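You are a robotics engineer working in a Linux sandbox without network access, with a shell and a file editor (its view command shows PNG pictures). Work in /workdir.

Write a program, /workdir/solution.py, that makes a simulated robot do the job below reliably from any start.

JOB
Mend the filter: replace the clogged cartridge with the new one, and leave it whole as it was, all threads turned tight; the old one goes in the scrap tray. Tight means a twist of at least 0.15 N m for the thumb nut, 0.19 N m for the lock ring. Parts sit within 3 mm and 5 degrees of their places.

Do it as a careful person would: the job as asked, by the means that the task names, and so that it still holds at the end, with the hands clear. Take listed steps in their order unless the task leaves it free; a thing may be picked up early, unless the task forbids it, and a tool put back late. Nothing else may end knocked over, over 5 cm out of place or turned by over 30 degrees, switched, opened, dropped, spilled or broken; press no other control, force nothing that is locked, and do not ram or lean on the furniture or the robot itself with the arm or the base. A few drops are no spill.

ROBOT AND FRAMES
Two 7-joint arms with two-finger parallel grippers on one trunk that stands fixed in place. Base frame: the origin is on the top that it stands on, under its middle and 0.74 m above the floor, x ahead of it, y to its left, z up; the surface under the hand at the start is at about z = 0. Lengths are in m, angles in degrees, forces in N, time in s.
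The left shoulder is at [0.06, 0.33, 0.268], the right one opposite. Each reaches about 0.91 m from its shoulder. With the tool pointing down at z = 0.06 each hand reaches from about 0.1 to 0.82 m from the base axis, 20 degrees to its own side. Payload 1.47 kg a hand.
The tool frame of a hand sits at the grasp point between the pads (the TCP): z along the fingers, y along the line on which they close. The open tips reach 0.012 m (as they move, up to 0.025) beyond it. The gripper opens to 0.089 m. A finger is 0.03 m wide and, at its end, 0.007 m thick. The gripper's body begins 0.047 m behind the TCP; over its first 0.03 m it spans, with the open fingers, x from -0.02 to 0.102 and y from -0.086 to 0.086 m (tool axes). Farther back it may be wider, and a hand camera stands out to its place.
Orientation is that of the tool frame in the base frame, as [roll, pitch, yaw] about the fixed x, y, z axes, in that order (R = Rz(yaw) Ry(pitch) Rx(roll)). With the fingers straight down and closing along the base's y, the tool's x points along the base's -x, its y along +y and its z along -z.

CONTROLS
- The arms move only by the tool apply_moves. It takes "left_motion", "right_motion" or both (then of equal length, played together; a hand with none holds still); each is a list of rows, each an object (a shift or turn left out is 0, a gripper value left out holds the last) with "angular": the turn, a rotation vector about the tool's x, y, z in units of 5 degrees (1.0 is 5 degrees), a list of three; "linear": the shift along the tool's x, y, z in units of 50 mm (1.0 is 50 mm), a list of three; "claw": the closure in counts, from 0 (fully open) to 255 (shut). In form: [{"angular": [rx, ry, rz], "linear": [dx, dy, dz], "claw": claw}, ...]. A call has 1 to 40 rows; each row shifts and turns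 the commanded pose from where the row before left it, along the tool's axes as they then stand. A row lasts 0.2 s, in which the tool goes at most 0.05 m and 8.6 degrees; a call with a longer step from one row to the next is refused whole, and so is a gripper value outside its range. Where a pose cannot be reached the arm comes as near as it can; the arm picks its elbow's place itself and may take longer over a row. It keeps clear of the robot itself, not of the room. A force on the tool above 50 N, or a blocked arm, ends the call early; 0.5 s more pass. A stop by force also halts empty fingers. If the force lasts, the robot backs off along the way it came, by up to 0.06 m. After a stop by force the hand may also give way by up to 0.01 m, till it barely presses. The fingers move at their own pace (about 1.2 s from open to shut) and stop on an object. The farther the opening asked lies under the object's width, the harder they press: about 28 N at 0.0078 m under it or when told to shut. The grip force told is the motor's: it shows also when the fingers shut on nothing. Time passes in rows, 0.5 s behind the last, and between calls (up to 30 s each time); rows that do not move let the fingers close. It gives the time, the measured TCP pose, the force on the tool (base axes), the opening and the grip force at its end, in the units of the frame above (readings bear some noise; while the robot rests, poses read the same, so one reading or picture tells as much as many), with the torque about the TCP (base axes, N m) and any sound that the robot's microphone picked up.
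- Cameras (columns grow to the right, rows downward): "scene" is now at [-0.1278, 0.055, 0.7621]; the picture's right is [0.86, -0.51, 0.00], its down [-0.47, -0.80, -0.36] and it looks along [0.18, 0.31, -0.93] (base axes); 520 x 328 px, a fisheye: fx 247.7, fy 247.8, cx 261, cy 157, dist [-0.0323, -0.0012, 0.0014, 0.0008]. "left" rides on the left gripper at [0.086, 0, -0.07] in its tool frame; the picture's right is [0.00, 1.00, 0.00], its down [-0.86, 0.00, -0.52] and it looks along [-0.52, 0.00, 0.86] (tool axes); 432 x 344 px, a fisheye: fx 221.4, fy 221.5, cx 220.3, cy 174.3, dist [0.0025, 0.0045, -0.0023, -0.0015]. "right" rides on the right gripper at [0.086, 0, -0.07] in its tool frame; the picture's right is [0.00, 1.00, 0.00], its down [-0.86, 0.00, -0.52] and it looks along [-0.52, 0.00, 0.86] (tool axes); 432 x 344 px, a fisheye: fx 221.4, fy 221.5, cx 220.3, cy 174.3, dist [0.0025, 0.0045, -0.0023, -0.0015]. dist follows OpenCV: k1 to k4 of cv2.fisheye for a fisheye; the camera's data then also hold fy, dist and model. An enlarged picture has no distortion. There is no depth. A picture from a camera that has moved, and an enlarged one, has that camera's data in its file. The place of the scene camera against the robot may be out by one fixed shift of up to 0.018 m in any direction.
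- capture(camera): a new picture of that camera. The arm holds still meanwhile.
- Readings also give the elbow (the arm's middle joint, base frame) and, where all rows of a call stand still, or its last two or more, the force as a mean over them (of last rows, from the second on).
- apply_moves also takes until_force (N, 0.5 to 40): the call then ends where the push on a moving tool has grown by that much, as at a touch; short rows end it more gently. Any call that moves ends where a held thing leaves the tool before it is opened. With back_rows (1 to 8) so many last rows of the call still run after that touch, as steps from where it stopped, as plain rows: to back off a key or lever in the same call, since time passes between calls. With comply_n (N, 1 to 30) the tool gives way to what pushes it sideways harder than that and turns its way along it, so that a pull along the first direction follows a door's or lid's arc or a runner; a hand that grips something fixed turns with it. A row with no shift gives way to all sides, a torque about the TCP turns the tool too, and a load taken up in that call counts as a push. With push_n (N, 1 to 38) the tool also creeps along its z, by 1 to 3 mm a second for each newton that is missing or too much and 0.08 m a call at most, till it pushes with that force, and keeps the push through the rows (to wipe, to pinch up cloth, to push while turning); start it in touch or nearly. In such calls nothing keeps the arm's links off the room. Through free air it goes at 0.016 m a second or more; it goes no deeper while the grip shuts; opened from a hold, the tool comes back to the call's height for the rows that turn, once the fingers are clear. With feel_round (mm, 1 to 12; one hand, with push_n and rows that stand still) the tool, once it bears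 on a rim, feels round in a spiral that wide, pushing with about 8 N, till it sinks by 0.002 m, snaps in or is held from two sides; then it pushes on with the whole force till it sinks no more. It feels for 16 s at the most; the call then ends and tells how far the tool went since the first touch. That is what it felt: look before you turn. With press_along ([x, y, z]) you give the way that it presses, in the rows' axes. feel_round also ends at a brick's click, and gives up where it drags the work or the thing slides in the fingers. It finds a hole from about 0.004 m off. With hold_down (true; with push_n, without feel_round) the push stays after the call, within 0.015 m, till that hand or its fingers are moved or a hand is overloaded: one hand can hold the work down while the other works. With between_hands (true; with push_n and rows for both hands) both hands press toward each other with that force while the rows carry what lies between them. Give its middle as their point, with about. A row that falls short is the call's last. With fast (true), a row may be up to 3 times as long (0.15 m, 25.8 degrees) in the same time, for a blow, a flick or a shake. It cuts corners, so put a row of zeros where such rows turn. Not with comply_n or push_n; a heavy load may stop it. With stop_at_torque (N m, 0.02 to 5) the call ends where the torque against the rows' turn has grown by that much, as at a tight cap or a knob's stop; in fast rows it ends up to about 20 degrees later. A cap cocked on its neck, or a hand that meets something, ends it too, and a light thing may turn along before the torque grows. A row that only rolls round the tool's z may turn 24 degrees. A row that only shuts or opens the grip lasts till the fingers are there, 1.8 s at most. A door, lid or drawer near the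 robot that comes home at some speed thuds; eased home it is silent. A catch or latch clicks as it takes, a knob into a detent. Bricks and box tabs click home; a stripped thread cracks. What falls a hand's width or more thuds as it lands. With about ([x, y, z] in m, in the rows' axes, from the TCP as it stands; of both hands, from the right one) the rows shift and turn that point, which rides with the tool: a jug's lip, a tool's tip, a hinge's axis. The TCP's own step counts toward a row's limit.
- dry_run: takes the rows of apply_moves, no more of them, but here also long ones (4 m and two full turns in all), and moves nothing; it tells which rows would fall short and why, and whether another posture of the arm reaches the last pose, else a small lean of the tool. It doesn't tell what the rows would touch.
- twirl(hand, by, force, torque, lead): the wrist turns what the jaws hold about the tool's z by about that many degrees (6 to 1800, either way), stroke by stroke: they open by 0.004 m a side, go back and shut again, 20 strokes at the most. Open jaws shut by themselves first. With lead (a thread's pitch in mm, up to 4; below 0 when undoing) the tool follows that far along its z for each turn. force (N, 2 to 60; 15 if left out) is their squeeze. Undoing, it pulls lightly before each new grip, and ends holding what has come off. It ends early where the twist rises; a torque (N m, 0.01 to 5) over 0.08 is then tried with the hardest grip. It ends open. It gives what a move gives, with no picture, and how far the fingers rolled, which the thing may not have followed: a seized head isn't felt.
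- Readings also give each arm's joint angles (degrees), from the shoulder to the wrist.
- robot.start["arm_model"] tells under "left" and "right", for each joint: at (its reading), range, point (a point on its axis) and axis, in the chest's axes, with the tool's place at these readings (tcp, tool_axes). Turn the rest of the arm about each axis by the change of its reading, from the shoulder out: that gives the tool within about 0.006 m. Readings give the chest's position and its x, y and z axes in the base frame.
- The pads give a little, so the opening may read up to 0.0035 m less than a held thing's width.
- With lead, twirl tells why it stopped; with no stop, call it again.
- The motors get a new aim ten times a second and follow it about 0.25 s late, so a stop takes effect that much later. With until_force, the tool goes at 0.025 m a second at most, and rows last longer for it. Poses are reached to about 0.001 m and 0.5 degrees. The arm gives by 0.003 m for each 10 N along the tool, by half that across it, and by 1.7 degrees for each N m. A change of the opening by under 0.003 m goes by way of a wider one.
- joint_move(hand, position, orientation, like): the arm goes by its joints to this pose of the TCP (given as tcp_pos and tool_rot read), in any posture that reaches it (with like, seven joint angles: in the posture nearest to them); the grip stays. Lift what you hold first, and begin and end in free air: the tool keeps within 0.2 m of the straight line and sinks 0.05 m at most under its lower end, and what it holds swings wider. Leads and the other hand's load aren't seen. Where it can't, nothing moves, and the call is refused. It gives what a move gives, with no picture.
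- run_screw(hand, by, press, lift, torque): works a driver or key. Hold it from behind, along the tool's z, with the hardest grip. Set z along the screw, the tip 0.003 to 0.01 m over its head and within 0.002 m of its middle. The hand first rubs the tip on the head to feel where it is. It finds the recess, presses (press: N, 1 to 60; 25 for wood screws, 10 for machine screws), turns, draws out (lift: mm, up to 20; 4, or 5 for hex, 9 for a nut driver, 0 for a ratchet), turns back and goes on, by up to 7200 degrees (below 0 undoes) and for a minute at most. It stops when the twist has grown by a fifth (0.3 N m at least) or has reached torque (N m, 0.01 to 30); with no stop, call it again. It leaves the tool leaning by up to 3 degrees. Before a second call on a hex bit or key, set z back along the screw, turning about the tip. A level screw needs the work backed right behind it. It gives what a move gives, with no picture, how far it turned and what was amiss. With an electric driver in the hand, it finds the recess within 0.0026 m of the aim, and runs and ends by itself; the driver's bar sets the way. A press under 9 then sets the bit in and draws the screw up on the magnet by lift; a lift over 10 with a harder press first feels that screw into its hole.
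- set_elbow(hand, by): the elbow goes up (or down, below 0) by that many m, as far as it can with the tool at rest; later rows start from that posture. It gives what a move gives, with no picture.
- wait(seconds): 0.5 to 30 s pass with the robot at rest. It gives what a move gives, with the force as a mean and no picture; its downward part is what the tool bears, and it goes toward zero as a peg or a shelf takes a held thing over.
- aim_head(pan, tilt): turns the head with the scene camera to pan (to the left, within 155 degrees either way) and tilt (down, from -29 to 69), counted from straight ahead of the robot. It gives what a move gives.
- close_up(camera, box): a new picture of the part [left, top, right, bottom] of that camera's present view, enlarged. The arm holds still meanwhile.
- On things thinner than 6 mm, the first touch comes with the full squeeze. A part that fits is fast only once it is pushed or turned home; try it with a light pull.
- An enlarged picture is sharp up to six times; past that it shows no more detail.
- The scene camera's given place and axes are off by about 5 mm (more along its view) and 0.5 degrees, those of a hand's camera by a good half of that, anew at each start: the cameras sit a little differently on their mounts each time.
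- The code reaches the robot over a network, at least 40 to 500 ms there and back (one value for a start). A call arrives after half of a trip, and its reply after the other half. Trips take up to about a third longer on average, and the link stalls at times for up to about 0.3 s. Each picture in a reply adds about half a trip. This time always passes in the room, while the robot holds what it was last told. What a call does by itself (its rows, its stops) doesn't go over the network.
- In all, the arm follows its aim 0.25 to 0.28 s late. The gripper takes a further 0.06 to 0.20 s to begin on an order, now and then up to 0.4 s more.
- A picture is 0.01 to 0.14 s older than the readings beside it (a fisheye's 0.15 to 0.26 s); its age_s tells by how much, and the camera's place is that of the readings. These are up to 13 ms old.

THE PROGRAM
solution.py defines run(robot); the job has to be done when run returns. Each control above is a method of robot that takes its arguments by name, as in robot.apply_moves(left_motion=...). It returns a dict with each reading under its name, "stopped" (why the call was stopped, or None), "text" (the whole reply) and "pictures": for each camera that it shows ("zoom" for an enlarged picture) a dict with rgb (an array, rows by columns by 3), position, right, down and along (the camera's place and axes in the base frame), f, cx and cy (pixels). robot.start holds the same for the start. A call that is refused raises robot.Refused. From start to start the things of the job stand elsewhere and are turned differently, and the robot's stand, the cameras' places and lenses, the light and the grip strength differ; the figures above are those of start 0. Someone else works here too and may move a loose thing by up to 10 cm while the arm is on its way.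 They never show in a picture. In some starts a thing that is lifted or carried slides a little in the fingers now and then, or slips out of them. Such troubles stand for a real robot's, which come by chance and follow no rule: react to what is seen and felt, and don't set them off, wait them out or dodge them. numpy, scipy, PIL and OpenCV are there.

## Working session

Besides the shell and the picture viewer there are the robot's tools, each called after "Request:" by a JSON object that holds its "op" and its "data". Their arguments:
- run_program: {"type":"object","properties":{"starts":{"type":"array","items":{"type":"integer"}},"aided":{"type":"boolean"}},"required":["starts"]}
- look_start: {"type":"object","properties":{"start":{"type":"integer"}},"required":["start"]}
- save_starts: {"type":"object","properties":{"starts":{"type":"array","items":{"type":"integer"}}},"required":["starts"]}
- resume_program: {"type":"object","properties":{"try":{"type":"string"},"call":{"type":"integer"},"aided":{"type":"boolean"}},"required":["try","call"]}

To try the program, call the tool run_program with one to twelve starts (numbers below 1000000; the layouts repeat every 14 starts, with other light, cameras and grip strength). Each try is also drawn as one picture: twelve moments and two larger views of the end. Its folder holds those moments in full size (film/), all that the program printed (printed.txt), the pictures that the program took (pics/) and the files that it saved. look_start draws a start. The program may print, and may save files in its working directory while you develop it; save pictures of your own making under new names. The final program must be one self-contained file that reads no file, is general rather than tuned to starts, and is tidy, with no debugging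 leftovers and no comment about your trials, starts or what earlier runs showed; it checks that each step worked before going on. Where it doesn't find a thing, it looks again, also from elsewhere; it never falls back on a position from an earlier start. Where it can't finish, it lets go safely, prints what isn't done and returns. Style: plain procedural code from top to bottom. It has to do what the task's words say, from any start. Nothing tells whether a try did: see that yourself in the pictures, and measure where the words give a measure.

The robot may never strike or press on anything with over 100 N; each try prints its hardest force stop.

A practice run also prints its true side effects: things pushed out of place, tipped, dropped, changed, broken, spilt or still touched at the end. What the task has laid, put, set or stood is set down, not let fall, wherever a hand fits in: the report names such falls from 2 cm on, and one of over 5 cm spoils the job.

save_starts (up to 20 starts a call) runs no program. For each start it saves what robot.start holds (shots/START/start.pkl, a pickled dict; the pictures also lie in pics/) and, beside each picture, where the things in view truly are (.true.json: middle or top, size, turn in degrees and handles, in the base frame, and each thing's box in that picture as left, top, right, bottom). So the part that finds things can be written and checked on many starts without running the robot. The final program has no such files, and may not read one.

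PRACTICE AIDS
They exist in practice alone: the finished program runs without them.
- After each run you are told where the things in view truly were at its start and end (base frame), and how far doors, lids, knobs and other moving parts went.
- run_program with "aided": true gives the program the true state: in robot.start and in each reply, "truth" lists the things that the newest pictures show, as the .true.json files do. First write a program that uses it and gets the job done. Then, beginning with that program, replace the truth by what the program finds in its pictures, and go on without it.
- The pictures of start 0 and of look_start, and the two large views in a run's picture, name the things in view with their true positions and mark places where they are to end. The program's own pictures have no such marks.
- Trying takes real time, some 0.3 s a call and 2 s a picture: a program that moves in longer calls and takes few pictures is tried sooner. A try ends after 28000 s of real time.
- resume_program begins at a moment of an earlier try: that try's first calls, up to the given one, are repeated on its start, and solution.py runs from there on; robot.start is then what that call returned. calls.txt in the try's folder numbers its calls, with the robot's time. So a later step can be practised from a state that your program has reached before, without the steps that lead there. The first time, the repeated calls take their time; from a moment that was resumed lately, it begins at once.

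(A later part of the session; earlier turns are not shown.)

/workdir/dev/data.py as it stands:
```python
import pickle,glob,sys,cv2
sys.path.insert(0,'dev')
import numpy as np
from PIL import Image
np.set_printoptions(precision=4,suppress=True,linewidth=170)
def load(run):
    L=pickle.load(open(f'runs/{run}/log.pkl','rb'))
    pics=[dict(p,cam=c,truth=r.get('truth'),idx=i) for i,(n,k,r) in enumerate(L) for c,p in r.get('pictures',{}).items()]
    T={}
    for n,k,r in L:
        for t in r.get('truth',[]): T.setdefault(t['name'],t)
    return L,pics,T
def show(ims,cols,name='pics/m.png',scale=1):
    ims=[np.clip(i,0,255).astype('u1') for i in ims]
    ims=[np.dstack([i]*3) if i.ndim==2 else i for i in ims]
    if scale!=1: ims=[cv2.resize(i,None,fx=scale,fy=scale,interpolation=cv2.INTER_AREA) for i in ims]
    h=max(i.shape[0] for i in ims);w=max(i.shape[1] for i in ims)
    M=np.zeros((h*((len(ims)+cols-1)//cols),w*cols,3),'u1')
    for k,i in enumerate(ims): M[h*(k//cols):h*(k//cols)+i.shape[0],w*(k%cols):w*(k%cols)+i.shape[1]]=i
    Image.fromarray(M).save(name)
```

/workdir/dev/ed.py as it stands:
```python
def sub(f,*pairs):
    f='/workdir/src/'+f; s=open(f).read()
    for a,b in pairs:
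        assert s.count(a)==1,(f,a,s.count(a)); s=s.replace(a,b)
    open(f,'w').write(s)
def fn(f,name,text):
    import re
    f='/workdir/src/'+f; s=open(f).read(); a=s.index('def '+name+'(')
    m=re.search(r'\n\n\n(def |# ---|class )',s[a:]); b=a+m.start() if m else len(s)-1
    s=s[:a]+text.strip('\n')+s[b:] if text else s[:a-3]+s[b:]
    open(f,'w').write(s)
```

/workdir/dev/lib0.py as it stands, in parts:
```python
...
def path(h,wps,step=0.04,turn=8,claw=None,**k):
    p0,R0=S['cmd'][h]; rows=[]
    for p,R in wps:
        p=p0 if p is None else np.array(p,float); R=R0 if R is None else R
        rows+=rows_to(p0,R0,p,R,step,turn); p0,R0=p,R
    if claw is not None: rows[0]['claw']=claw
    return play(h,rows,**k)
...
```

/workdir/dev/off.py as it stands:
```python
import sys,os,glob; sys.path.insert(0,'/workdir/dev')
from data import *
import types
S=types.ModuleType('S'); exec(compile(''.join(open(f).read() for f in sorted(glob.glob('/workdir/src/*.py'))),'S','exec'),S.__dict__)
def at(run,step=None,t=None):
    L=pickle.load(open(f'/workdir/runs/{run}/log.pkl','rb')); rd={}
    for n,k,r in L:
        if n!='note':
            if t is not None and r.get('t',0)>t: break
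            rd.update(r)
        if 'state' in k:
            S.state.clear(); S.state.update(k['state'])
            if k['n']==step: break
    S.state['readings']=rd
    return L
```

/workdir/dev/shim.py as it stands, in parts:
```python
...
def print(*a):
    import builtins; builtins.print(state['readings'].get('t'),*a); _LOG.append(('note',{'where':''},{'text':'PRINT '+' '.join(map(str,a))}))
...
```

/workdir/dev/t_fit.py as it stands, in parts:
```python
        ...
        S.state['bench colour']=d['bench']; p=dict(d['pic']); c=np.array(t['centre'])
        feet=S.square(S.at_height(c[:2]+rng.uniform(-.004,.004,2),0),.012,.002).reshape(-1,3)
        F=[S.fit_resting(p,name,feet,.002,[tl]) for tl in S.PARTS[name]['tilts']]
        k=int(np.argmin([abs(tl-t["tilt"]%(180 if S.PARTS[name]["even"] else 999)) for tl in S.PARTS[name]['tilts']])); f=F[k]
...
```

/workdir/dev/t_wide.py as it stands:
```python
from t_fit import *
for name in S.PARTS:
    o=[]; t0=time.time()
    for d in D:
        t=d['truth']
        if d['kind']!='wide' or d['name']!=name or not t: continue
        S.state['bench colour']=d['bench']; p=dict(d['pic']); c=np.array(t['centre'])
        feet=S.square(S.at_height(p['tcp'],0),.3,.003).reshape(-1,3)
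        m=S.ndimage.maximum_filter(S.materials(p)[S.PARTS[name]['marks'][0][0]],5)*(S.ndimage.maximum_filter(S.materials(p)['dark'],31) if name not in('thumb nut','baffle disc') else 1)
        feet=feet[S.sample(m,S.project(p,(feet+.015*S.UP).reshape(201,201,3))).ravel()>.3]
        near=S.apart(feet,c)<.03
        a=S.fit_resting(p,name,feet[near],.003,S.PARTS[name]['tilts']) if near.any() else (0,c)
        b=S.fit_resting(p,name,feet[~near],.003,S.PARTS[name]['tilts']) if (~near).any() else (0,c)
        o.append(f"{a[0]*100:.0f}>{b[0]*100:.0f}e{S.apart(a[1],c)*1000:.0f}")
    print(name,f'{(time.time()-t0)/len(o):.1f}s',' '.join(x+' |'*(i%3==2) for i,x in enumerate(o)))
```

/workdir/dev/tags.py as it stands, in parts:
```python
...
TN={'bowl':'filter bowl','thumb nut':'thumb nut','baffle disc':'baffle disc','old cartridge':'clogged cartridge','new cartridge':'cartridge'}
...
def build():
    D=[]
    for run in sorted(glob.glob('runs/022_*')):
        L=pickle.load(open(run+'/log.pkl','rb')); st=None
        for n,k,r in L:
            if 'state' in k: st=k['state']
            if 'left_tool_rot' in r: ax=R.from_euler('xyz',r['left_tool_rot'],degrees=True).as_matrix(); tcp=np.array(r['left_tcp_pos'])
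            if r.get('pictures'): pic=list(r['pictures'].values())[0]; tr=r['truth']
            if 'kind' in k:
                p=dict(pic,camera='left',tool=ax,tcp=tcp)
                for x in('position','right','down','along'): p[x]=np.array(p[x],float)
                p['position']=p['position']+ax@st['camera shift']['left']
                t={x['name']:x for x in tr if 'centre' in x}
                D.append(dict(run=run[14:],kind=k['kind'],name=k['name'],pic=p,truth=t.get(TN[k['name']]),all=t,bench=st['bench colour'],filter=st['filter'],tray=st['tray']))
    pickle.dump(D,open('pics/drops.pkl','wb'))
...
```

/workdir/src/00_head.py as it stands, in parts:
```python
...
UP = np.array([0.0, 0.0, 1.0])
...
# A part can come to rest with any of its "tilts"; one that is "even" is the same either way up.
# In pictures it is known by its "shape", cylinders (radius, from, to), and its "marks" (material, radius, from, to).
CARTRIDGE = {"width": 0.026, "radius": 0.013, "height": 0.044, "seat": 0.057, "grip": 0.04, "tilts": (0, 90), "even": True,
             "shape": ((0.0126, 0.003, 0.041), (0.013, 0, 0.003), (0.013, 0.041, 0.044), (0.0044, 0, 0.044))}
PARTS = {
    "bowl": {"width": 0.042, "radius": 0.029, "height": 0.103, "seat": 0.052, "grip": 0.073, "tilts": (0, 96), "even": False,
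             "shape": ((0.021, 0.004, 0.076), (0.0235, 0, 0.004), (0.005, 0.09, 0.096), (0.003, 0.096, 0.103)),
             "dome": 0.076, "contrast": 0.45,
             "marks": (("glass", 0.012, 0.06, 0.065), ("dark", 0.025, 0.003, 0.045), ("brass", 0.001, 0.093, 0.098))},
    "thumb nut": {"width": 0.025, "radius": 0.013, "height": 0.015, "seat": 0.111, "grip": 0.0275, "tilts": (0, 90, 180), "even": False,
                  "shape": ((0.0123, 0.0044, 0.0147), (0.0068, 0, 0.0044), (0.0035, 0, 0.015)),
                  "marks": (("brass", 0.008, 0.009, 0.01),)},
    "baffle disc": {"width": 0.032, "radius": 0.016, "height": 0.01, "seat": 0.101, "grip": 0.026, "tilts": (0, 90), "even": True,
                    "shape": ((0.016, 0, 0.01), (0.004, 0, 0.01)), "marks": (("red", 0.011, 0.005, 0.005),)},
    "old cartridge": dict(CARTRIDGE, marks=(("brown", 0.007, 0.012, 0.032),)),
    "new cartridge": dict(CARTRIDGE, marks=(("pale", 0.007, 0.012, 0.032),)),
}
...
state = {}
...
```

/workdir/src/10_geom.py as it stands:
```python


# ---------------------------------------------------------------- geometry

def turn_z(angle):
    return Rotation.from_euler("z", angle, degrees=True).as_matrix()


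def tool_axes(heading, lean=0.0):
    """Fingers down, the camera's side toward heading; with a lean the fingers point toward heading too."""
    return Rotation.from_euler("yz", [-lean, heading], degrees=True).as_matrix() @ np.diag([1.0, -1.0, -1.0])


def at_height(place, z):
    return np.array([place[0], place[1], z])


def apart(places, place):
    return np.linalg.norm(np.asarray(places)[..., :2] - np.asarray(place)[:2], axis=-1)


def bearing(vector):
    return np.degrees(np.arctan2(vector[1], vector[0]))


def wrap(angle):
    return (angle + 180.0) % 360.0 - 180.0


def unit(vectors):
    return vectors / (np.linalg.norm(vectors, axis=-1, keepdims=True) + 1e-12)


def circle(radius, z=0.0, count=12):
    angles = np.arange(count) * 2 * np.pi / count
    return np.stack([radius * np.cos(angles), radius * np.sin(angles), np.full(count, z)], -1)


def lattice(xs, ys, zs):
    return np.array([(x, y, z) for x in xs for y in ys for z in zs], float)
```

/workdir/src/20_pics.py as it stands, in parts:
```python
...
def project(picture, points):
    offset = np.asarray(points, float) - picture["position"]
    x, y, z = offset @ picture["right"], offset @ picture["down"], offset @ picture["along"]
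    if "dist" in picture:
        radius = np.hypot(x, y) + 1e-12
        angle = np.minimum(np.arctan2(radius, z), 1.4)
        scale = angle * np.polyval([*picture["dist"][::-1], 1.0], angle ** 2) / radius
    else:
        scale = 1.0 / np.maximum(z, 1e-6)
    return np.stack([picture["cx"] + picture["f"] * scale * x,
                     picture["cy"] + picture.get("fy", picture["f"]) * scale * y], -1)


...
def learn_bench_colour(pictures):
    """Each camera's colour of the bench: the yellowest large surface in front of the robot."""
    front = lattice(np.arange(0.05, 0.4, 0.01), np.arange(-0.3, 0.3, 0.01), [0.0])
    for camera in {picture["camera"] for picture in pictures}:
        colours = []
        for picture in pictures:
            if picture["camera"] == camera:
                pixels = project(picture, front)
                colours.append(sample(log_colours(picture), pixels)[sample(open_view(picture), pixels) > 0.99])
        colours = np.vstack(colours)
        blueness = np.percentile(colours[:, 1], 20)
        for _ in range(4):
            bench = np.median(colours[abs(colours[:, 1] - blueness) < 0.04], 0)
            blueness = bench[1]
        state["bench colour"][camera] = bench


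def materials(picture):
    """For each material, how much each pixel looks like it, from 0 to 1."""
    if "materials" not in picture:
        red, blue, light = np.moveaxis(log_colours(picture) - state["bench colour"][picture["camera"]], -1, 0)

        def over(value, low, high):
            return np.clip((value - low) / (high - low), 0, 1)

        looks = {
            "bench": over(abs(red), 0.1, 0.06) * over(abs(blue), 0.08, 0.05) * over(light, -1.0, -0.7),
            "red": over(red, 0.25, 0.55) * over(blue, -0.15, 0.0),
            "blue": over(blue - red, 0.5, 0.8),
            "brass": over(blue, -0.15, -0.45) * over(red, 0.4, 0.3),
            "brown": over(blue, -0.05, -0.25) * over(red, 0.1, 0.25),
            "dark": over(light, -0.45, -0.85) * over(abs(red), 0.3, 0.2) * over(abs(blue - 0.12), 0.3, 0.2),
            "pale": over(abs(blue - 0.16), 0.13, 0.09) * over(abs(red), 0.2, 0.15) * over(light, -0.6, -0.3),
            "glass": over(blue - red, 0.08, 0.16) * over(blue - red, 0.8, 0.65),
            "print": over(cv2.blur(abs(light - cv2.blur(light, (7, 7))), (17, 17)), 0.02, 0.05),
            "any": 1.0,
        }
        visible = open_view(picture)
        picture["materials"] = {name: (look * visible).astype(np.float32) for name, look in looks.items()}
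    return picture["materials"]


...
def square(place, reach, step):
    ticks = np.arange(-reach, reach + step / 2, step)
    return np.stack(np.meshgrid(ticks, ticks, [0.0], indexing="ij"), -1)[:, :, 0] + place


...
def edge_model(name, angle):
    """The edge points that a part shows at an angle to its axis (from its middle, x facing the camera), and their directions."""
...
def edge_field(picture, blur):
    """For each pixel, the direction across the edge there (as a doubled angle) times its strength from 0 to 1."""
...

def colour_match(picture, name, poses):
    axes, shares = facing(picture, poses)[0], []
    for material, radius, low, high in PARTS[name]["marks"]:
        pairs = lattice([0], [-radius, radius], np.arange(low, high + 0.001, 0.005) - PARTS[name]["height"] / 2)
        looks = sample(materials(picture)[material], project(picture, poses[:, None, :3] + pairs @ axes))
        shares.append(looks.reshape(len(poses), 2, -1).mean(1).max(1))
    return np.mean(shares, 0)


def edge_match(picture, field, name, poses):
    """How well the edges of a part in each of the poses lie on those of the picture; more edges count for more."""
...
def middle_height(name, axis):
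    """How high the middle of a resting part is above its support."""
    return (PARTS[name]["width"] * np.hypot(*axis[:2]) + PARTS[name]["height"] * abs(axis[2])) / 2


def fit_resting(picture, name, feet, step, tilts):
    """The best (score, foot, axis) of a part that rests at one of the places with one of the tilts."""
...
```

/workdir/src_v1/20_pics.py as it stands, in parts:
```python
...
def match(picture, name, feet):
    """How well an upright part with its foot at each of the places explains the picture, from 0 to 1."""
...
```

```bash
cd /workdir && python - <<'E'
import sys; sys.path.insert(0,'/workdir/dev')
from ed import *
fn('20_pics.py','sample','''
def sample(image, pixels):
    count = pixels.size // 2
    table = np.resize(np.clip(pixels, -100, 2000).astype(np.float32), (count // 500 + 1, 500, 2))
    values = cv2.remap(image, table, None, cv2.INTER_LINEAR).reshape(-1, *image.shape[2:])
    return values[:count].reshape(pixels.shape[:-1] + image.shape[2:])
''')
E
cat > dev/t_shape.py <<'E'
from t_fit import *
def mk(name,v):
    v=np.array(v)/1000
    if name=='bowl': return dict(shape=((v[0],v[1],v[2]),(v[3],0,v[1]),(v[4],v[5],v[6]),(v[7],v[6],v[8])),dome=v[2])
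    if name=='thumb nut': return dict(shape=((v[0],v[1],v[2]),(v[3],0,v[1]),(v[4],0,.015)))
    if name=='baffle disc': return dict(shape=((v[0],v[1],v[2]),(v[3],0,.01)))
    return dict(shape=((v[0],v[1],.044-v[1]),(v[2],v[4],v[1]),(v[2],.044-v[1],.044-v[4]),(v[3],0,.044)))
V={'bowl':[21,4,76,23.5,5,90,96,3,103],'thumb nut':[12.3,4.4,14.7,6.8,3.5],'baffle disc':[16,0,10,4],'old cartridge':[12.6,3,13,4.4,0]}
for name,v in V.items():
  for it in range(3):
    S.PARTS[name].update(mk(name,v)); S.edge_model.cache_clear(); X=[]; E=[]
    for d in D:
        t=d['truth']
        if d['kind'] not in('near','hand') or d['name']!=name or not t or 92<t['tilt']<100: continue
        S.state['bench colour']=d['bench']; p=dict(d['pic']); c=np.array(t['centre']); tl=round(t['tilt']/90)*90%(180 if S.PARTS[name]['even'] else 999)
        z=c[2]-S.PARTS[name]['height']/2 if d['kind']=='hand' else 0
        f=S.fit_resting(p,name,S.square(S.at_height(c,z),.002,.001).reshape(-1,3),.001,[tl]); m=f[1]+S.middle_height(name,f[2])*S.UP
        X.append((p,S.edge_field(p,max(.7,.0003*p['f']/np.linalg.norm(m-p['position']))),np.r_[m,f[2]][None])); E.append(((f[1]-c)*[1,1,0])@p['tool']*1000)
    def sc(v):
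        S.PARTS[name].update(mk(name,v)); S.edge_model.cache_clear(); return np.mean([S.edge_match(p,F,name,q)[0] for p,F,q in X])
    for i in range(len(v)):
        c=[[x+(dd if j==i else 0) for j,x in enumerate(v)] for dd in (0,-1.2,-.7,-.4,-.2,-.1,.1,.2,.4,.7,1.2)]
        v=max(c,key=sc)
    print(name,np.round(v,1),round(sc(v),3),np.mean(E,0)[:2].round(2),np.std(E,0)[:2].round(2))
E
python dev/t_shape.py; timeout 450 python dev/t_wide.py
```

```text
bowl [ 21.    2.8  75.9  24.7   4.8  91.2  96.    3.  101.8] 0.928 [0.89 0.33] [1.29 0.52]
bowl [ 21.    2.4  74.7  25.9   4.7  92.4  95.9   3.  101.9] 1.063 [0.5  0.32] [0.8  0.47]
bowl [ 21.    2.8  73.5  27.1   4.7  92.2  95.9   3.  101.9] 1.111 [0.25 0.35] [0.91 0.46]
thumb nut [11.9  4.4 14.5  6.7  3.3] 0.748 [ 0.12 -0.1 ] [0.61 0.64]
thumb nut [12.   4.5 14.6  6.7  3.2] 0.762 [ 0.12 -0.07] [0.58 0.58]
thumb nut [12.   4.6 14.6  6.7  3.2] 0.765 [ 0.15 -0.04] [0.61 0.62]
baffle disc [15.3 -0.2 10.   4.4] 0.703 [ 0.13 -0.07] [0.57 0.48]
baffle disc [15.4 -0.2  9.8  4.5] 0.729 [ 0.09 -0.11] [0.54 0.47]
baffle disc [15.4 -0.3  9.8  4.5] 0.734 [-0.01 -0.14] [0.51 0.46]
old cartridge [12.8  3.1 12.6  4.4  0. ] 0.715 [-0.06 -0.09] [0.68 0.59]
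old cartridge [12.8  3.1 12.6  4.3  0. ] 0.72 [-0.07 -0.08] [0.74 0.58]
old cartridge [12.8  3.1 12.6  4.3  0. ] 0.72 [-0.08 -0.08] [0.73 0.59]
bowl 1.2s 134>53e2 124>46e2 134>42e2 | 122>69e2 125>53e2 129>59e2 | 49>68e1 46>58e18 40>56e1 | 127>73e3 122>58e3 135>57e3 | 44>62e1 29>61e16 41>56e1 | 54>65e6 57>62e7 45>64e19 | 119>59e3 126>52e3 140>61e2 | 136>59e3 123>49e2 132>54e1 | 127>49e2 130>61e2 136>51e2 | 51>64e4 80>72e1 61>52e14 |
thumb nut 0.5s 70>57e2 70>62e3 69>27e2 | 74>53e3 72>31e0 73>38e1 | 58>50e1 36>33e2 46>49e4 | 70>56e1 73>38e2 73>36e1 | 71>59e1 73>27e2 72>34e2 | 73>49e1 70>38e3 69>57e2 | 73>47e1 73>36e3 75>33e3 | 71>38e2 74>32e2 72>53e1 | 45>41e1 45>34e2 60>52e3 | 73>60e2 72>27e3 71>39e4 |
baffle disc 0.4s 77>47e2 76>40e2 78>39e2 | 79>0e1 78>36e1 77>38e2 | 78>43e1 78>0e3 79>36e2 | 78>36e1 77>35e2 77>41e2 | 76>39e1 77>29e1 77>53e2 | 79>30e2 80>57e2 78>44e1 | 77>38e2 75>54e3 76>49e2 | 78>43e2 78>42e1 77>38e1 | 79>40e2 80>44e3 78>42e2 | 77>43e3 78>37e1 79>36e3 |
old cartridge 0.4s 66>22e1 0>30e0 51>31e5 | 69>18e1 37>27e3 15>21e8 | 57>19e3 46>21e0 46>26e3 | 56>15e2 54>24e2 46>16e2 | 59>24e1 52>24e2 53>30e1 | 68>23e4 59>26e1 0>18e0 | 32>17e4 38>29e10 21>19e6 | 50>23e2 59>31e1 40>31e15 | 56>23e2 55>16e4 46>16e2 | 71>26e4 19>33e6 70>30e5 |
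new cartridge 0.7s 53>52e2 36>37e13 60>41e3 | 48>54e1 0>33e0 64>47e2 | 57>28e1 53>36e1 51>33e1 | 49>41e2 49>47e2 28>31e7 | 57>31e2 55>36e2 57>37e1 | 53>29e2 45>38e5 52>39e2 | 56>31e3 59>35e4 60>35e0 | 60>44e2 55>37e1 25>42e2 | 54>41e1 59>44e4 60>46e3 |
```

```bash
cd /workdir && sed -e "s/^V=.*/V={'bowl':[21,3,74,23.5,4.7,92.2,96,3,102]}/" -e "s/(v\[3\],0,v\[1\]),(v\[4\],v\[5\]/(RR,0,ZZ),(v[4],v[5]/" -e "1a RR,ZZ=float(sys.argv[1]),float(sys.argv[2])" dev/t_shape.py > dev/t_shape2.py; for a in "0.0235 0.003" "0.0278 0.009" "0.021 0.001"; do python dev/t_shape2.py $a | tail -1; done
```

```text
bowl [ 21.1   1.3  73.9  23.5   4.7  92.7  96.2   3.  102.2] 1.028 [1.13 0.31] [0.85 0.47]
bowl [ 21.1   3.2  73.8  23.5   4.7  92.4  96.1   3.  102.1] 1.268 [0.73 0.31] [0.86 0.47]Traceback (most recent call last):
  File "/workdir/dev/t_shape2.py", line 18, in <module>
    f=S.fit_resting(p,name,S.square(S.at_height(c,z),.002,.001).reshape(-1,3),.001,[tl]); m=f[1]+S.middle_height(name,f[2])*S.UP
  File "S", line 368, in fit_resting
  File "S", line 344, in fit
  File "S", line 332, in edge_match
  File "S", line 293, in edge_model
ValueError: operands could not be broadcast together with shapes (0,) (3,) 
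```

```bash
cd /workdir && python - <<'E'
import sys; sys.path.insert(0,'/workdir/dev')
from ed import *
sub('00_head.py',
('((0.0126, 0.003, 0.041), (0.013, 0, 0.003), (0.013, 0.041, 0.044), (0.0044, 0, 0.044))','((0.0128, 0.003, 0.041), (0.0127, 0, 0.003), (0.0127, 0.041, 0.044), (0.0043, 0, 0.044))'),
('((0.021, 0.004, 0.076), (0.0235, 0, 0.004), (0.005, 0.09, 0.096), (0.003, 0.096, 0.103))','((0.021, 0.003, 0.0735), (0.0235, 0, 0.003), (0.0047, 0.092, 0.0957), (0.003, 0.0957, 0.1018))'),
('"dome": 0.076, "contrast": 0.45','"dome": 0.0735, "contrast": 0.45'),
('((0.0123, 0.0044, 0.0147), (0.0068, 0, 0.0044), (0.0035, 0, 0.015))','((0.012, 0.0046, 0.0146), (0.0067, 0, 0.0046), (0.0032, 0, 0.015))'),
('((0.016, 0, 0.01), (0.004, 0, 0.01))','((0.0155, 0, 0.01), (0.0045, 0, 0.01))'))
E
cat > dev/t_reg.py <<'E'
from off import *
import re,collections
from tags import TN,R
O=collections.defaultdict(list); N=collections.defaultdict(list)
for run in sorted(glob.glob('runs/02[01]_*')):
    L=pickle.load(open(run+'/log.pkl','rb')); seen=collections.Counter()
    for n,k,r in L:
        if 'state' in k: st=k['state']; S.state['bench colour']=st['bench colour']
        if 'left_tool_rot' in r: ax=R.from_euler('xyz',r['left_tool_rot'],degrees=True).as_matrix()
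        if r.get('pictures'): pic=list(r['pictures'].values())[0]; tr={x['name']:x for x in r['truth'] if 'centre' in x}
        m=n=='note' and re.match(r'measure (.*) guess \[(.*?)\] -> (None|\[.*?\]) axis .* shift \[(.*)\]',r['text'])
        if m:
            name=m[1]; v=lambda s:np.array(s.strip('[]').split(),float); g=v(m[2]); p=dict(pic,camera='left')
            for x in('position','right','down','along'): p[x]=np.array(p[x],float)
            p['position']=p['position']+ax@v(m[4]); t=tr.get(TN[name]); key=name,bool(g[2]>.04); seen[key]+=1
            if seen[key]>3: continue
            f=S.fit_resting(p,name,S.square(g,.01,.002).reshape(-1,3),.002,[0])
            if not t or S.apart(t['centre'],g)>.01 or t['tilt']>5: N[name].append(round(f[0],2)); continue
            c=np.array(t['centre']); c[0]+=.0003*key[1]
            O[key].append([f[0],*((f[1]-c)*[1,1,0]@ax*1000)[:2],*(((v(m[3])-c)*[1,1,0]@ax*1000)[:2] if m[3]!='None' else [np.nan]*2)])
            if key[1] and seen[key]==1:
                for o in S.PARTS:
                    if o!=name and list(S.PARTS).index(o)<list(S.PARTS).index(name): N[o].append(round(S.fit_resting(p,o,S.square(S.at_height(g,S.PARTS[o]['seat']),.01,.002).reshape(-1,3),.002,[0])[0],2))
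np.set_printoptions(precision=2)
for k,v in sorted(O.items()): v=np.array(v); print(k,len(v),np.sort(v[:,0])[[0,1,len(v)//2]],'mean',np.nanmean(v[:,1:],0),'sd',np.nanstd(v[:,1:],0))
for k,v in N.items(): print('neg',k,np.sort(v)[-4:])
E
python dev/t_reg.py
```

```text
('baffle disc', False) 25 [0.59 0.71 0.78] mean [-0.13 -0.03 -0.01 -0.  ] sd [0.48 0.48 0.45 0.5 ]
('baffle disc', True) 25 [0.6  0.7  0.74] mean [-0.47 -0.19 -0.47 -0.16] sd [0.56 0.4  0.52 0.42]
('bowl', False) 25 [0.8  0.82 0.87] mean [0.15 0.19 0.41 0.11] sd [0.87 0.65 0.76 0.59]
('bowl', True) 27 [0.59 0.62 0.7 ] mean [-0.92  0.18 -0.73  0.17] sd [2.63 0.59 2.41 0.61]
('new cartridge', False) 15 [0.02 0.02 0.5 ] mean [-0.24 -0.58  0.17 -0.01] sd [1.05 1.01 0.63 0.5 ]
('new cartridge', True) 15 [0.13 0.18 0.56] mean [ 0.91 -0.55 -0.1  -0.26] sd [3.25 0.88 0.45 0.58]
('old cartridge', False) 16 [0.7  0.75 0.78] mean [-0.17 -0.23 -0.28 -0.3 ] sd [1.07 0.31 0.64 0.35]
('old cartridge', True) 14 [0.73 0.74 0.75] mean [-0.12 -0.2  -0.03 -0.2 ] sd [0.45 0.64 0.48 0.67]
('thumb nut', False) 25 [0.77 0.77 0.79] mean [-0.09 -0.1  -0.33 -0.07] sd [0.38 0.33 0.35 0.33]
('thumb nut', True) 38 [0.78 0.78 0.8 ] mean [1.19 0.06 0.94 0.07] sd [0.85 0.52 0.82 0.53]
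neg bowl [0.25 0.26 0.27 0.44]
neg thumb nut [0.15 0.16 0.16 0.16]
neg baffle disc [0.08 0.08 0.09 0.11]
neg old cartridge [0.29 0.3  0.3  0.31]
neg new cartridge [0.12]
```

```bash
cd /workdir && sed -e "s/^            c=np.array(t\['centre'\]); c\[0\]/            if f[0]<.45 and f[0]>.05 or S.apart(f[1],t['centre'])>.003: IM.append(draw(p,name,f[1]+S.middle_height(name,f[2])*S.UP,f[2])); q=np.r_[f[1]+S.middle_height(name,f[2])*S.UP,f[2]][None]; print(run,name,k['where'][-30:],round(f[0],2),S.colour_match(p,name,q),S.sample(S.log_colours(p),S.project(p,q[:,:3]))-st['bench colour']['left'],t['centre'])\n&/" -e "1a from t_fit import draw; IM=[]" -e '/^for k,v in/d' -e 's/if key\[1\] and seen\[key\]==1/if 0/' -e '$a show(IM,5,scale=.65)' dev/t_reg.py > dev/t_reg2.py; echo 'show(IM,5,scale=.65)' >> dev/t_reg2.py; python dev/t_reg2.py
```

```text
runs/020_start12 new cartridge put_in/take/approach 0.36 [0.1779] [[-0.0164  0.0322  0.1736]] [0.256, 0.262, 0.022]
runs/020_start8 new cartridge put_in/take/approach 0.33 [0.1214] [[-0.0166 -0.012  -1.5754]] [0.264, 0.229, 0.022]
runs/021_start0 bowl _in/slip_on/sits_right/inspect 0.76 [0.7667] [[ 0.0801 -0.242  -0.3282]] [0.276, 0.259, 0.109]
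runs/021_start11 new cartridge put_in/take/approach 0.02 [0.0175] [[-0.1422  0.2716 -0.5905]] [0.086, 0.048, 0.022]
runs/021_start11 new cartridge put_in/take/approach 0.02 [0.0632] [[-0.1243  0.2657 -0.5282]] [0.086, 0.048, 0.022]
runs/021_start13 new cartridge _in/slip_on/sits_right/inspect 0.23 [1.] [[-0.0334  0.0612 -0.1949]] [0.277, 0.159, 0.122]
runs/021_start13 bowl _in/slip_on/sits_right/inspect 0.83 [0.6667] [[ 0.0549 -0.3033 -0.4795]] [0.277, 0.161, 0.107]
runs/021_start2 new cartridge _in/slip_on/sits_right/inspect 0.13 [1.] [[-0.1012  0.1707 -0.2813]] [0.278, 0.16, 0.141]
runs/021_start3 old cartridge ap_old_cartridge/take/approach 0.7 [1.] [[ 0.4456 -0.3204 -0.8521]] [0.213, 0.424, 0.026]
runs/021_start4 new cartridge put_in/take/approach 0.37 [0.2166] [[-0.0466  0.0485 -1.4668]] [0.27, 0.149, 0.022]
runs/021_start4 new cartridge _in/slip_on/sits_right/inspect 0.18 [1.] [[-0.0977  0.1775 -0.4991]] [0.277, 0.258, 0.142]
runs/021_start4 bowl put_in/sits_right/inspect 0.67 [0.6667] [[ 0.0327 -0.2378 -0.3463]] [0.277, 0.26, 0.104]
```

View /workdir/pics/m.png

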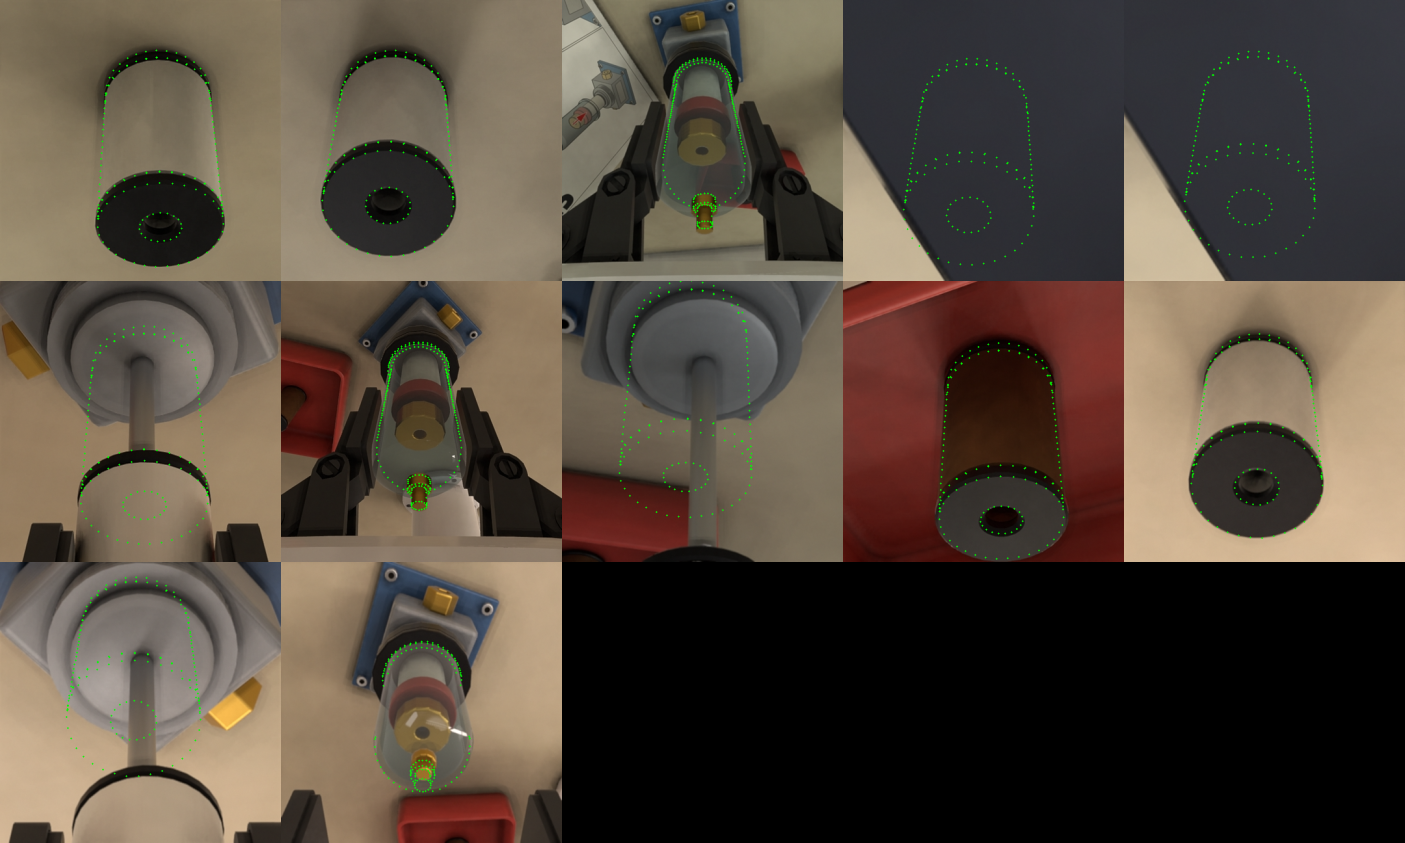

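```bash
cd /workdir && python - <<'E'
import sys; sys.path.insert(0,'/workdir/dev')
from ed import *
sub('00_head.py',
('(("glass", 0.012, 0.06, 0.065), ("dark", 0.025, 0.003, 0.045), ("brass"','(("dark", 0.025, 0.003, 0.045), ("glass", 0.015, 0.06, 0.065), ("brass"'),
('marks=(("brown", 0.007, 0.012, 0.032),))','marks=(("brown", 0.007, 0.007, 0.037), ("dark", 0.009, 0.002, 0.042)))'),
('marks=(("pale", 0.007, 0.012, 0.032),))','marks=(("paper", 0.007, 0.007, 0.037), ("dark", 0.009, 0.002, 0.042)))'))
sub('20_pics.py',
('''            "glass":''','''            "paper": over(abs(blue - 0.1), 0.25, 0.18) * over(abs(red), 0.2, 0.15) * over(light, -0.8, -0.5),
            "glass":'''),
('''def colour_match(picture, name, poses):
''','''def colour_match(picture, name, poses):
    """How well the marks of a part in each of the poses show, from 0 to 1; the first mark has to."""
'''),
('    return np.mean(shares, 0)\n','    return shares[0] * np.mean(shares, 0)\n'))
fn('20_pics.py','fit','''
def polish(picture, name, poses, step):
    """The score and the pose that explain the picture best, from a grid of poses that is made finer and finer."""
    scale = picture["f"] / np.median(np.linalg.norm(poses[:, :3] - picture["position"], axis=1))
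    while True:
        field = edge_field(picture, max(0.7, 0.6 * step * scale, 0.0003 * scale))
        scores = edge_match(picture, field, name, poses) * np.sqrt(0.08 + 0.92 * colour_match(picture, name, poses))
        poses = poses[np.argsort(-scores)[:40]]
        if step * scale < 0.7:
            return scores.max(), poses[0]
        step /= 2
        swing = np.degrees(step / max(0.013, PARTS[name]["height"] / 2))
        finer = [np.c_[poses[:, :3] + shift, poses[:, 3:] @ turn_z(yaw)]
                 for shift in lattice([-step, 0, step], [-step, 0, step], [0]) for yaw in (-swing, 0, swing)]
        poses = np.unique(np.vstack(finer).round(7), axis=0)
''')
fn('20_pics.py','fit_resting','''
def fit(picture, name, feet, step, tilts):
    """The best (score, foot, axis) of a part that rests at one of the places with one of the tilts."""
    found, feet = [], feet.reshape(-1, 3)
    for tilt in tilts:
        axes = [tilted(tilt, yaw) for yaw in range(0, 360 if tilt % 180 else 1, 15)]
        lift = middle_height(name, axes[0]) * UP
        poses = np.vstack([np.c_[feet + lift, np.tile(axis, (len(feet), 1))] for axis in axes])
        score, best = polish(picture, name, poses[np.argsort(-colour_match(picture, name, poses))[:8000]], step)
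        found.append((score, best[:3] - lift, best[3:]))
    return max(found, key=lambda each: each[0])
''')
sub('10_geom.py',('def at_height(','''def tilted(tilt, yaw):
    return Rotation.from_euler("yz", [tilt, yaw], degrees=True).apply(UP)


def at_height('''))
E
sed -i 's/fit_resting/fit/g' dev/t_fit.py dev/t_wide.py dev/t_reg.py; sed -i 's/,\.01,\.002)\.reshape(-1,3),\.002/,.01,.001),.001/g' dev/t_reg.py; sed -i 's/,\.012,\.002)/,.01,.001)/; s/feet,\.002,/feet,.001,/' dev/t_fit.py
python dev/t_reg.py | cut -c1-130; python dev/t_fit.py near | cut -c1-250
```

```text
('baffle disc', False) 25 [0.48 0.7  0.78] mean [-0.12 -0.03 -0.01 -0.  ] sd [0.5  0.47 0.45 0.5 ]
('baffle disc', True) 25 [0.52 0.67 0.74] mean [-0.47 -0.19 -0.47 -0.16] sd [0.56 0.4  0.52 0.42]
('bowl', False) 25 [0.8  0.82 0.87] mean [0.15 0.19 0.41 0.11] sd [0.87 0.65 0.76 0.59]
('bowl', True) 27 [0.74 0.74 0.82] mean [-2.96  0.15 -0.73  0.17] sd [3.5  0.59 2.41 0.61]
('new cartridge', False) 15 [0.03 0.03 0.73] mean [-0.32 -0.62  0.17 -0.01] sd [0.97 1.01 0.63 0.5 ]
('new cartridge', True) 15 [0.1  0.15 0.71] mean [-0.33  1.14 -0.1  -0.26] sd [1.8  3.54 0.45 0.58]
('old cartridge', False) 16 [0.53 0.71 0.76] mean [-0.45 -0.23 -0.28 -0.3 ] sd [1.21 0.32 0.64 0.35]
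('old cartridge', True) 14 [0.73 0.74 0.75] mean [-0.12 -0.2  -0.03 -0.2 ] sd [0.45 0.64 0.48 0.67]
('thumb nut', False) 25 [0.76 0.77 0.79] mean [-0.09 -0.1  -0.33 -0.07] sd [0.38 0.33 0.35 0.33]
('thumb nut', True) 38 [0.78 0.78 0.8 ] mean [1.19 0.06 0.94 0.07] sd [0.85 0.52 0.82 0.53]
neg bowl [0.19 0.2  0.21 0.46]
neg thumb nut [0.11 0.11 0.11 0.11]
neg baffle disc [0.06 0.06 0.07 0.08]
neg old cartridge [0.21 0.21 0.21 0.22]
neg new cartridge [0.12]
bowl 0.4s 14/0:92>29 e1.0 | 15/0:83>26 e0.6 | 16/98:54>13 e1.5 | 17/0:76>26 e1.5 | 19/97:32>10 e0.9 | 20/95:28>7 e8.2 | 22/0:84>32 e0.5 | 23/0:79>30 e0.5 | 24/0:83>28 e0.8
thumb nut 0.5s 14/0:77>46 e1.0 | 16/90:66>29 e0.5 | 17/0:76>45 e0.9 | 19/0:78>46 e0.8 | 20/180:91>64 e0.7 | 22/0:76>45 e0.5 | 23/0:80>51 e0.9 | 24/90:66>17 e1.1 | 27/180:86>66 e1.1
baffle disc 0.3s 14/0:76>36 e1.2 | 15/0:74>37 e1.0 | 16/0:73>38 e0.6 | 17/0:73>38 e0.2 | 19/0:74>39 e0.4 | 20/180:73>38 e0.7 | 22/0:78>36 e0.7 | 23/0:76>35 e0.1 | 24/0:76>38 e0.5 | 27/0:75>37 e0.5
old cartridge 0.4s 14/0:73>21 e0.6 | 15/180:73>17 e1.0 | 16/90:63>13 e1.0 | 17/90:66>15 e1.2 | 19/90:71>15 e0.3 | 20/0:70>20 e0.7 | 22/0:76>23 e1.4 | 24/90:65>15 e2.0 | 27/180:74>21 e1.2
new cartridge 0.5s 20/90:74>17 e1.2 | 22/90:51>16 e2.4 | 27/90:55>8 e0.7
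```

```bash
cd /workdir && python - <<'E'
import sys; sys.path.insert(0,'/workdir/dev')
from ed import *
sub('20_pics.py',('np.sqrt(0.08 + 0.92 * colour_match(picture, name, poses))','np.minimum(0.25 + 1.5 * colour_match(picture, name, poses), 1)'))
E
cat >> dev/t_reg.py <<'E'
print(np.array(O['bowl',True])[:,[0,1,3]].T)
E
python dev/t_reg.py | cut -c1-170 | grep -v "disc\|nut"
```

```text
('bowl', False) 25 [0.8  0.82 0.87] mean [0.15 0.19 0.41 0.11] sd [0.87 0.65 0.76 0.59]
('bowl', True) 27 [0.74 0.76 0.82] mean [-1.87  0.17 -0.73  0.17] sd [3.31 0.58 2.41 0.61]
('new cartridge', False) 15 [0.03 0.04 0.73] mean [-0.32 -0.61  0.17 -0.01] sd [0.98 1.   0.63 0.5 ]
('new cartridge', True) 15 [0.14 0.18 0.71] mean [ 0.01  0.36 -0.1  -0.26] sd [2.86 2.99 0.45 0.58]
('old cartridge', False) 16 [0.7  0.75 0.78] mean [-0.17 -0.23 -0.28 -0.3 ] sd [1.07 0.31 0.64 0.35]
('old cartridge', True) 14 [0.73 0.74 0.75] mean [-0.12 -0.2  -0.03 -0.2 ] sd [0.45 0.64 0.48 0.67]
neg bowl [0.22 0.24 0.25 0.62]
neg old cartridge [0.18 0.19 0.19 0.19]
neg new cartridge [0.13]
[[  0.8    0.82   0.78   0.86   0.84   0.84   0.74   0.9    0.79   0.81   0.88   0.82   0.88   1.04   0.78   0.78   0.83   0.86   0.82   0.95   0.84   0.81   0.82
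    0.81   0.86   1.     0.76]
 [  2.11   0.18  -1.78   0.24   0.16  -0.6    0.35 -10.    -0.76   1.16  -0.49   1.86   0.1   -7.38  -2.07  -0.5   -6.4    0.49  -4.46  -7.42  -6.14   0.41  -0.78
   -0.43   0.62  -7.78  -1.05]
 [  2.03   0.56  -1.45   0.28   0.28  -0.45   0.64  -7.61  -0.77   1.19  -0.39   1.88   0.38  -5.5   -1.05   0.31  -0.99   1.17   1.65  -5.3   -0.51   0.45  -0.56
   -0.36   0.63  -5.89  -0.21]]
```

```bash
cd /workdir && cat >> dev/off.py <<'E'
if os.environ.get('X'): exec(os.environ['X'],S.__dict__)
E
sed -i "s/if seen\[key\]>3: continue/if seen[key]>3 or name not in S.PARTS: continue/" dev/t_reg.py
for v in "((0.021,0.015,0.0735),)" "((0.021,0.015,0.0735),(0.028,0,0.015))" "((0.021,0.012,0.0735),(0.0046,0.092,0.0957),(0.0029,0.0957,0.1018))"; do export X="b=PARTS['bowl']; b['shape']=$v+b['shape'][2:]; PARTS={'bowl':b}"; python dev/t_reg.py | cut -c1-170 | sed -n '1p;3p;6,7p'; python dev/t_fit.py near | cut -c1-250; done
```

```text
('bowl', False) 25 [1.12 1.18 1.26] mean [0.1  0.18 0.41 0.11] sd [0.74 0.65 0.76 0.59]
[[ 1.19  1.24  1.21  1.22  1.27  1.29  1.08  0.83  1.25  1.18  1.28  1.21  1.27  0.96  1.11  1.14  1.14  1.29  1.2   1.02  1.1   1.22  1.24  1.14  1.25  1.01  1.21]
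bowl 0.3s 14/0:131>41 e0.8 | 15/0:124>40 e0.6 | 16/98:57>11 e1.8 | 17/0:120>39 e1.5 | 19/97:37>11 e1.0 | 20/95:37>7 e11.1 | 22/0:128>33 e0.8 | 23/0:119>42 e0.4 | 24/0:125>45 e0.8
('bowl', False) 25 [1.26 1.28 1.36] mean [0.15 0.16 0.41 0.11] sd [0.72 0.66 0.76 0.59]
[[ 1.33  1.32  1.33  1.33  1.37  1.38  1.21  0.95  1.34  1.29  1.37  1.29  1.38  1.11  1.23  1.25  1.18  1.36  1.27  1.12  1.21  1.31  1.35  1.27  1.33  1.14  1.3 ]
bowl 0.3s 14/0:140>31 e0.4 | 15/0:138>27 e0.6 | 16/98:40>19 e1.6 | 17/0:136>26 e1.5 | 19/97:32>17 e0.9 | 20/95:39>5 e9.7 | 22/0:141>26 e0.8 | 23/0:128>27 e0.7 | 24/0:138>32 e0.8
('bowl', False) 25 [1.19 1.22 1.27] mean [-0.17  0.19  0.41  0.11] sd [0.78 0.63 0.76 0.59]
[[  1.16   1.35   1.28   1.3    1.31   1.32   1.17   0.83   1.31   1.27   1.28   1.25   1.26   1.01   1.26   1.24   1.25   1.35   1.28   0.94   1.2    1.31   1.26
   -0.35   0.44  -7.48  -0.93]
 [  2.03   0.56  -1.45   0.28   0.28  -0.45   0.64  -7.61  -0.77   1.19  -0.39   1.88   0.38  -5.5   -1.05   0.31  -0.99   1.17   1.65  -5.3   -0.51   0.45  -0.56
bowl 0.3s 14/0:131>47 e0.6 | 15/0:125>42 e0.6 | 16/98:56>13 e1.6 | 17/0:124>42 e0.9 | 19/97:39>21 e1.0 | 20/95:43>6 e12.3 | 22/0:127>38 e1.0 | 23/0:129>43 e0.5 | 24/0:125>49 e1.0
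```

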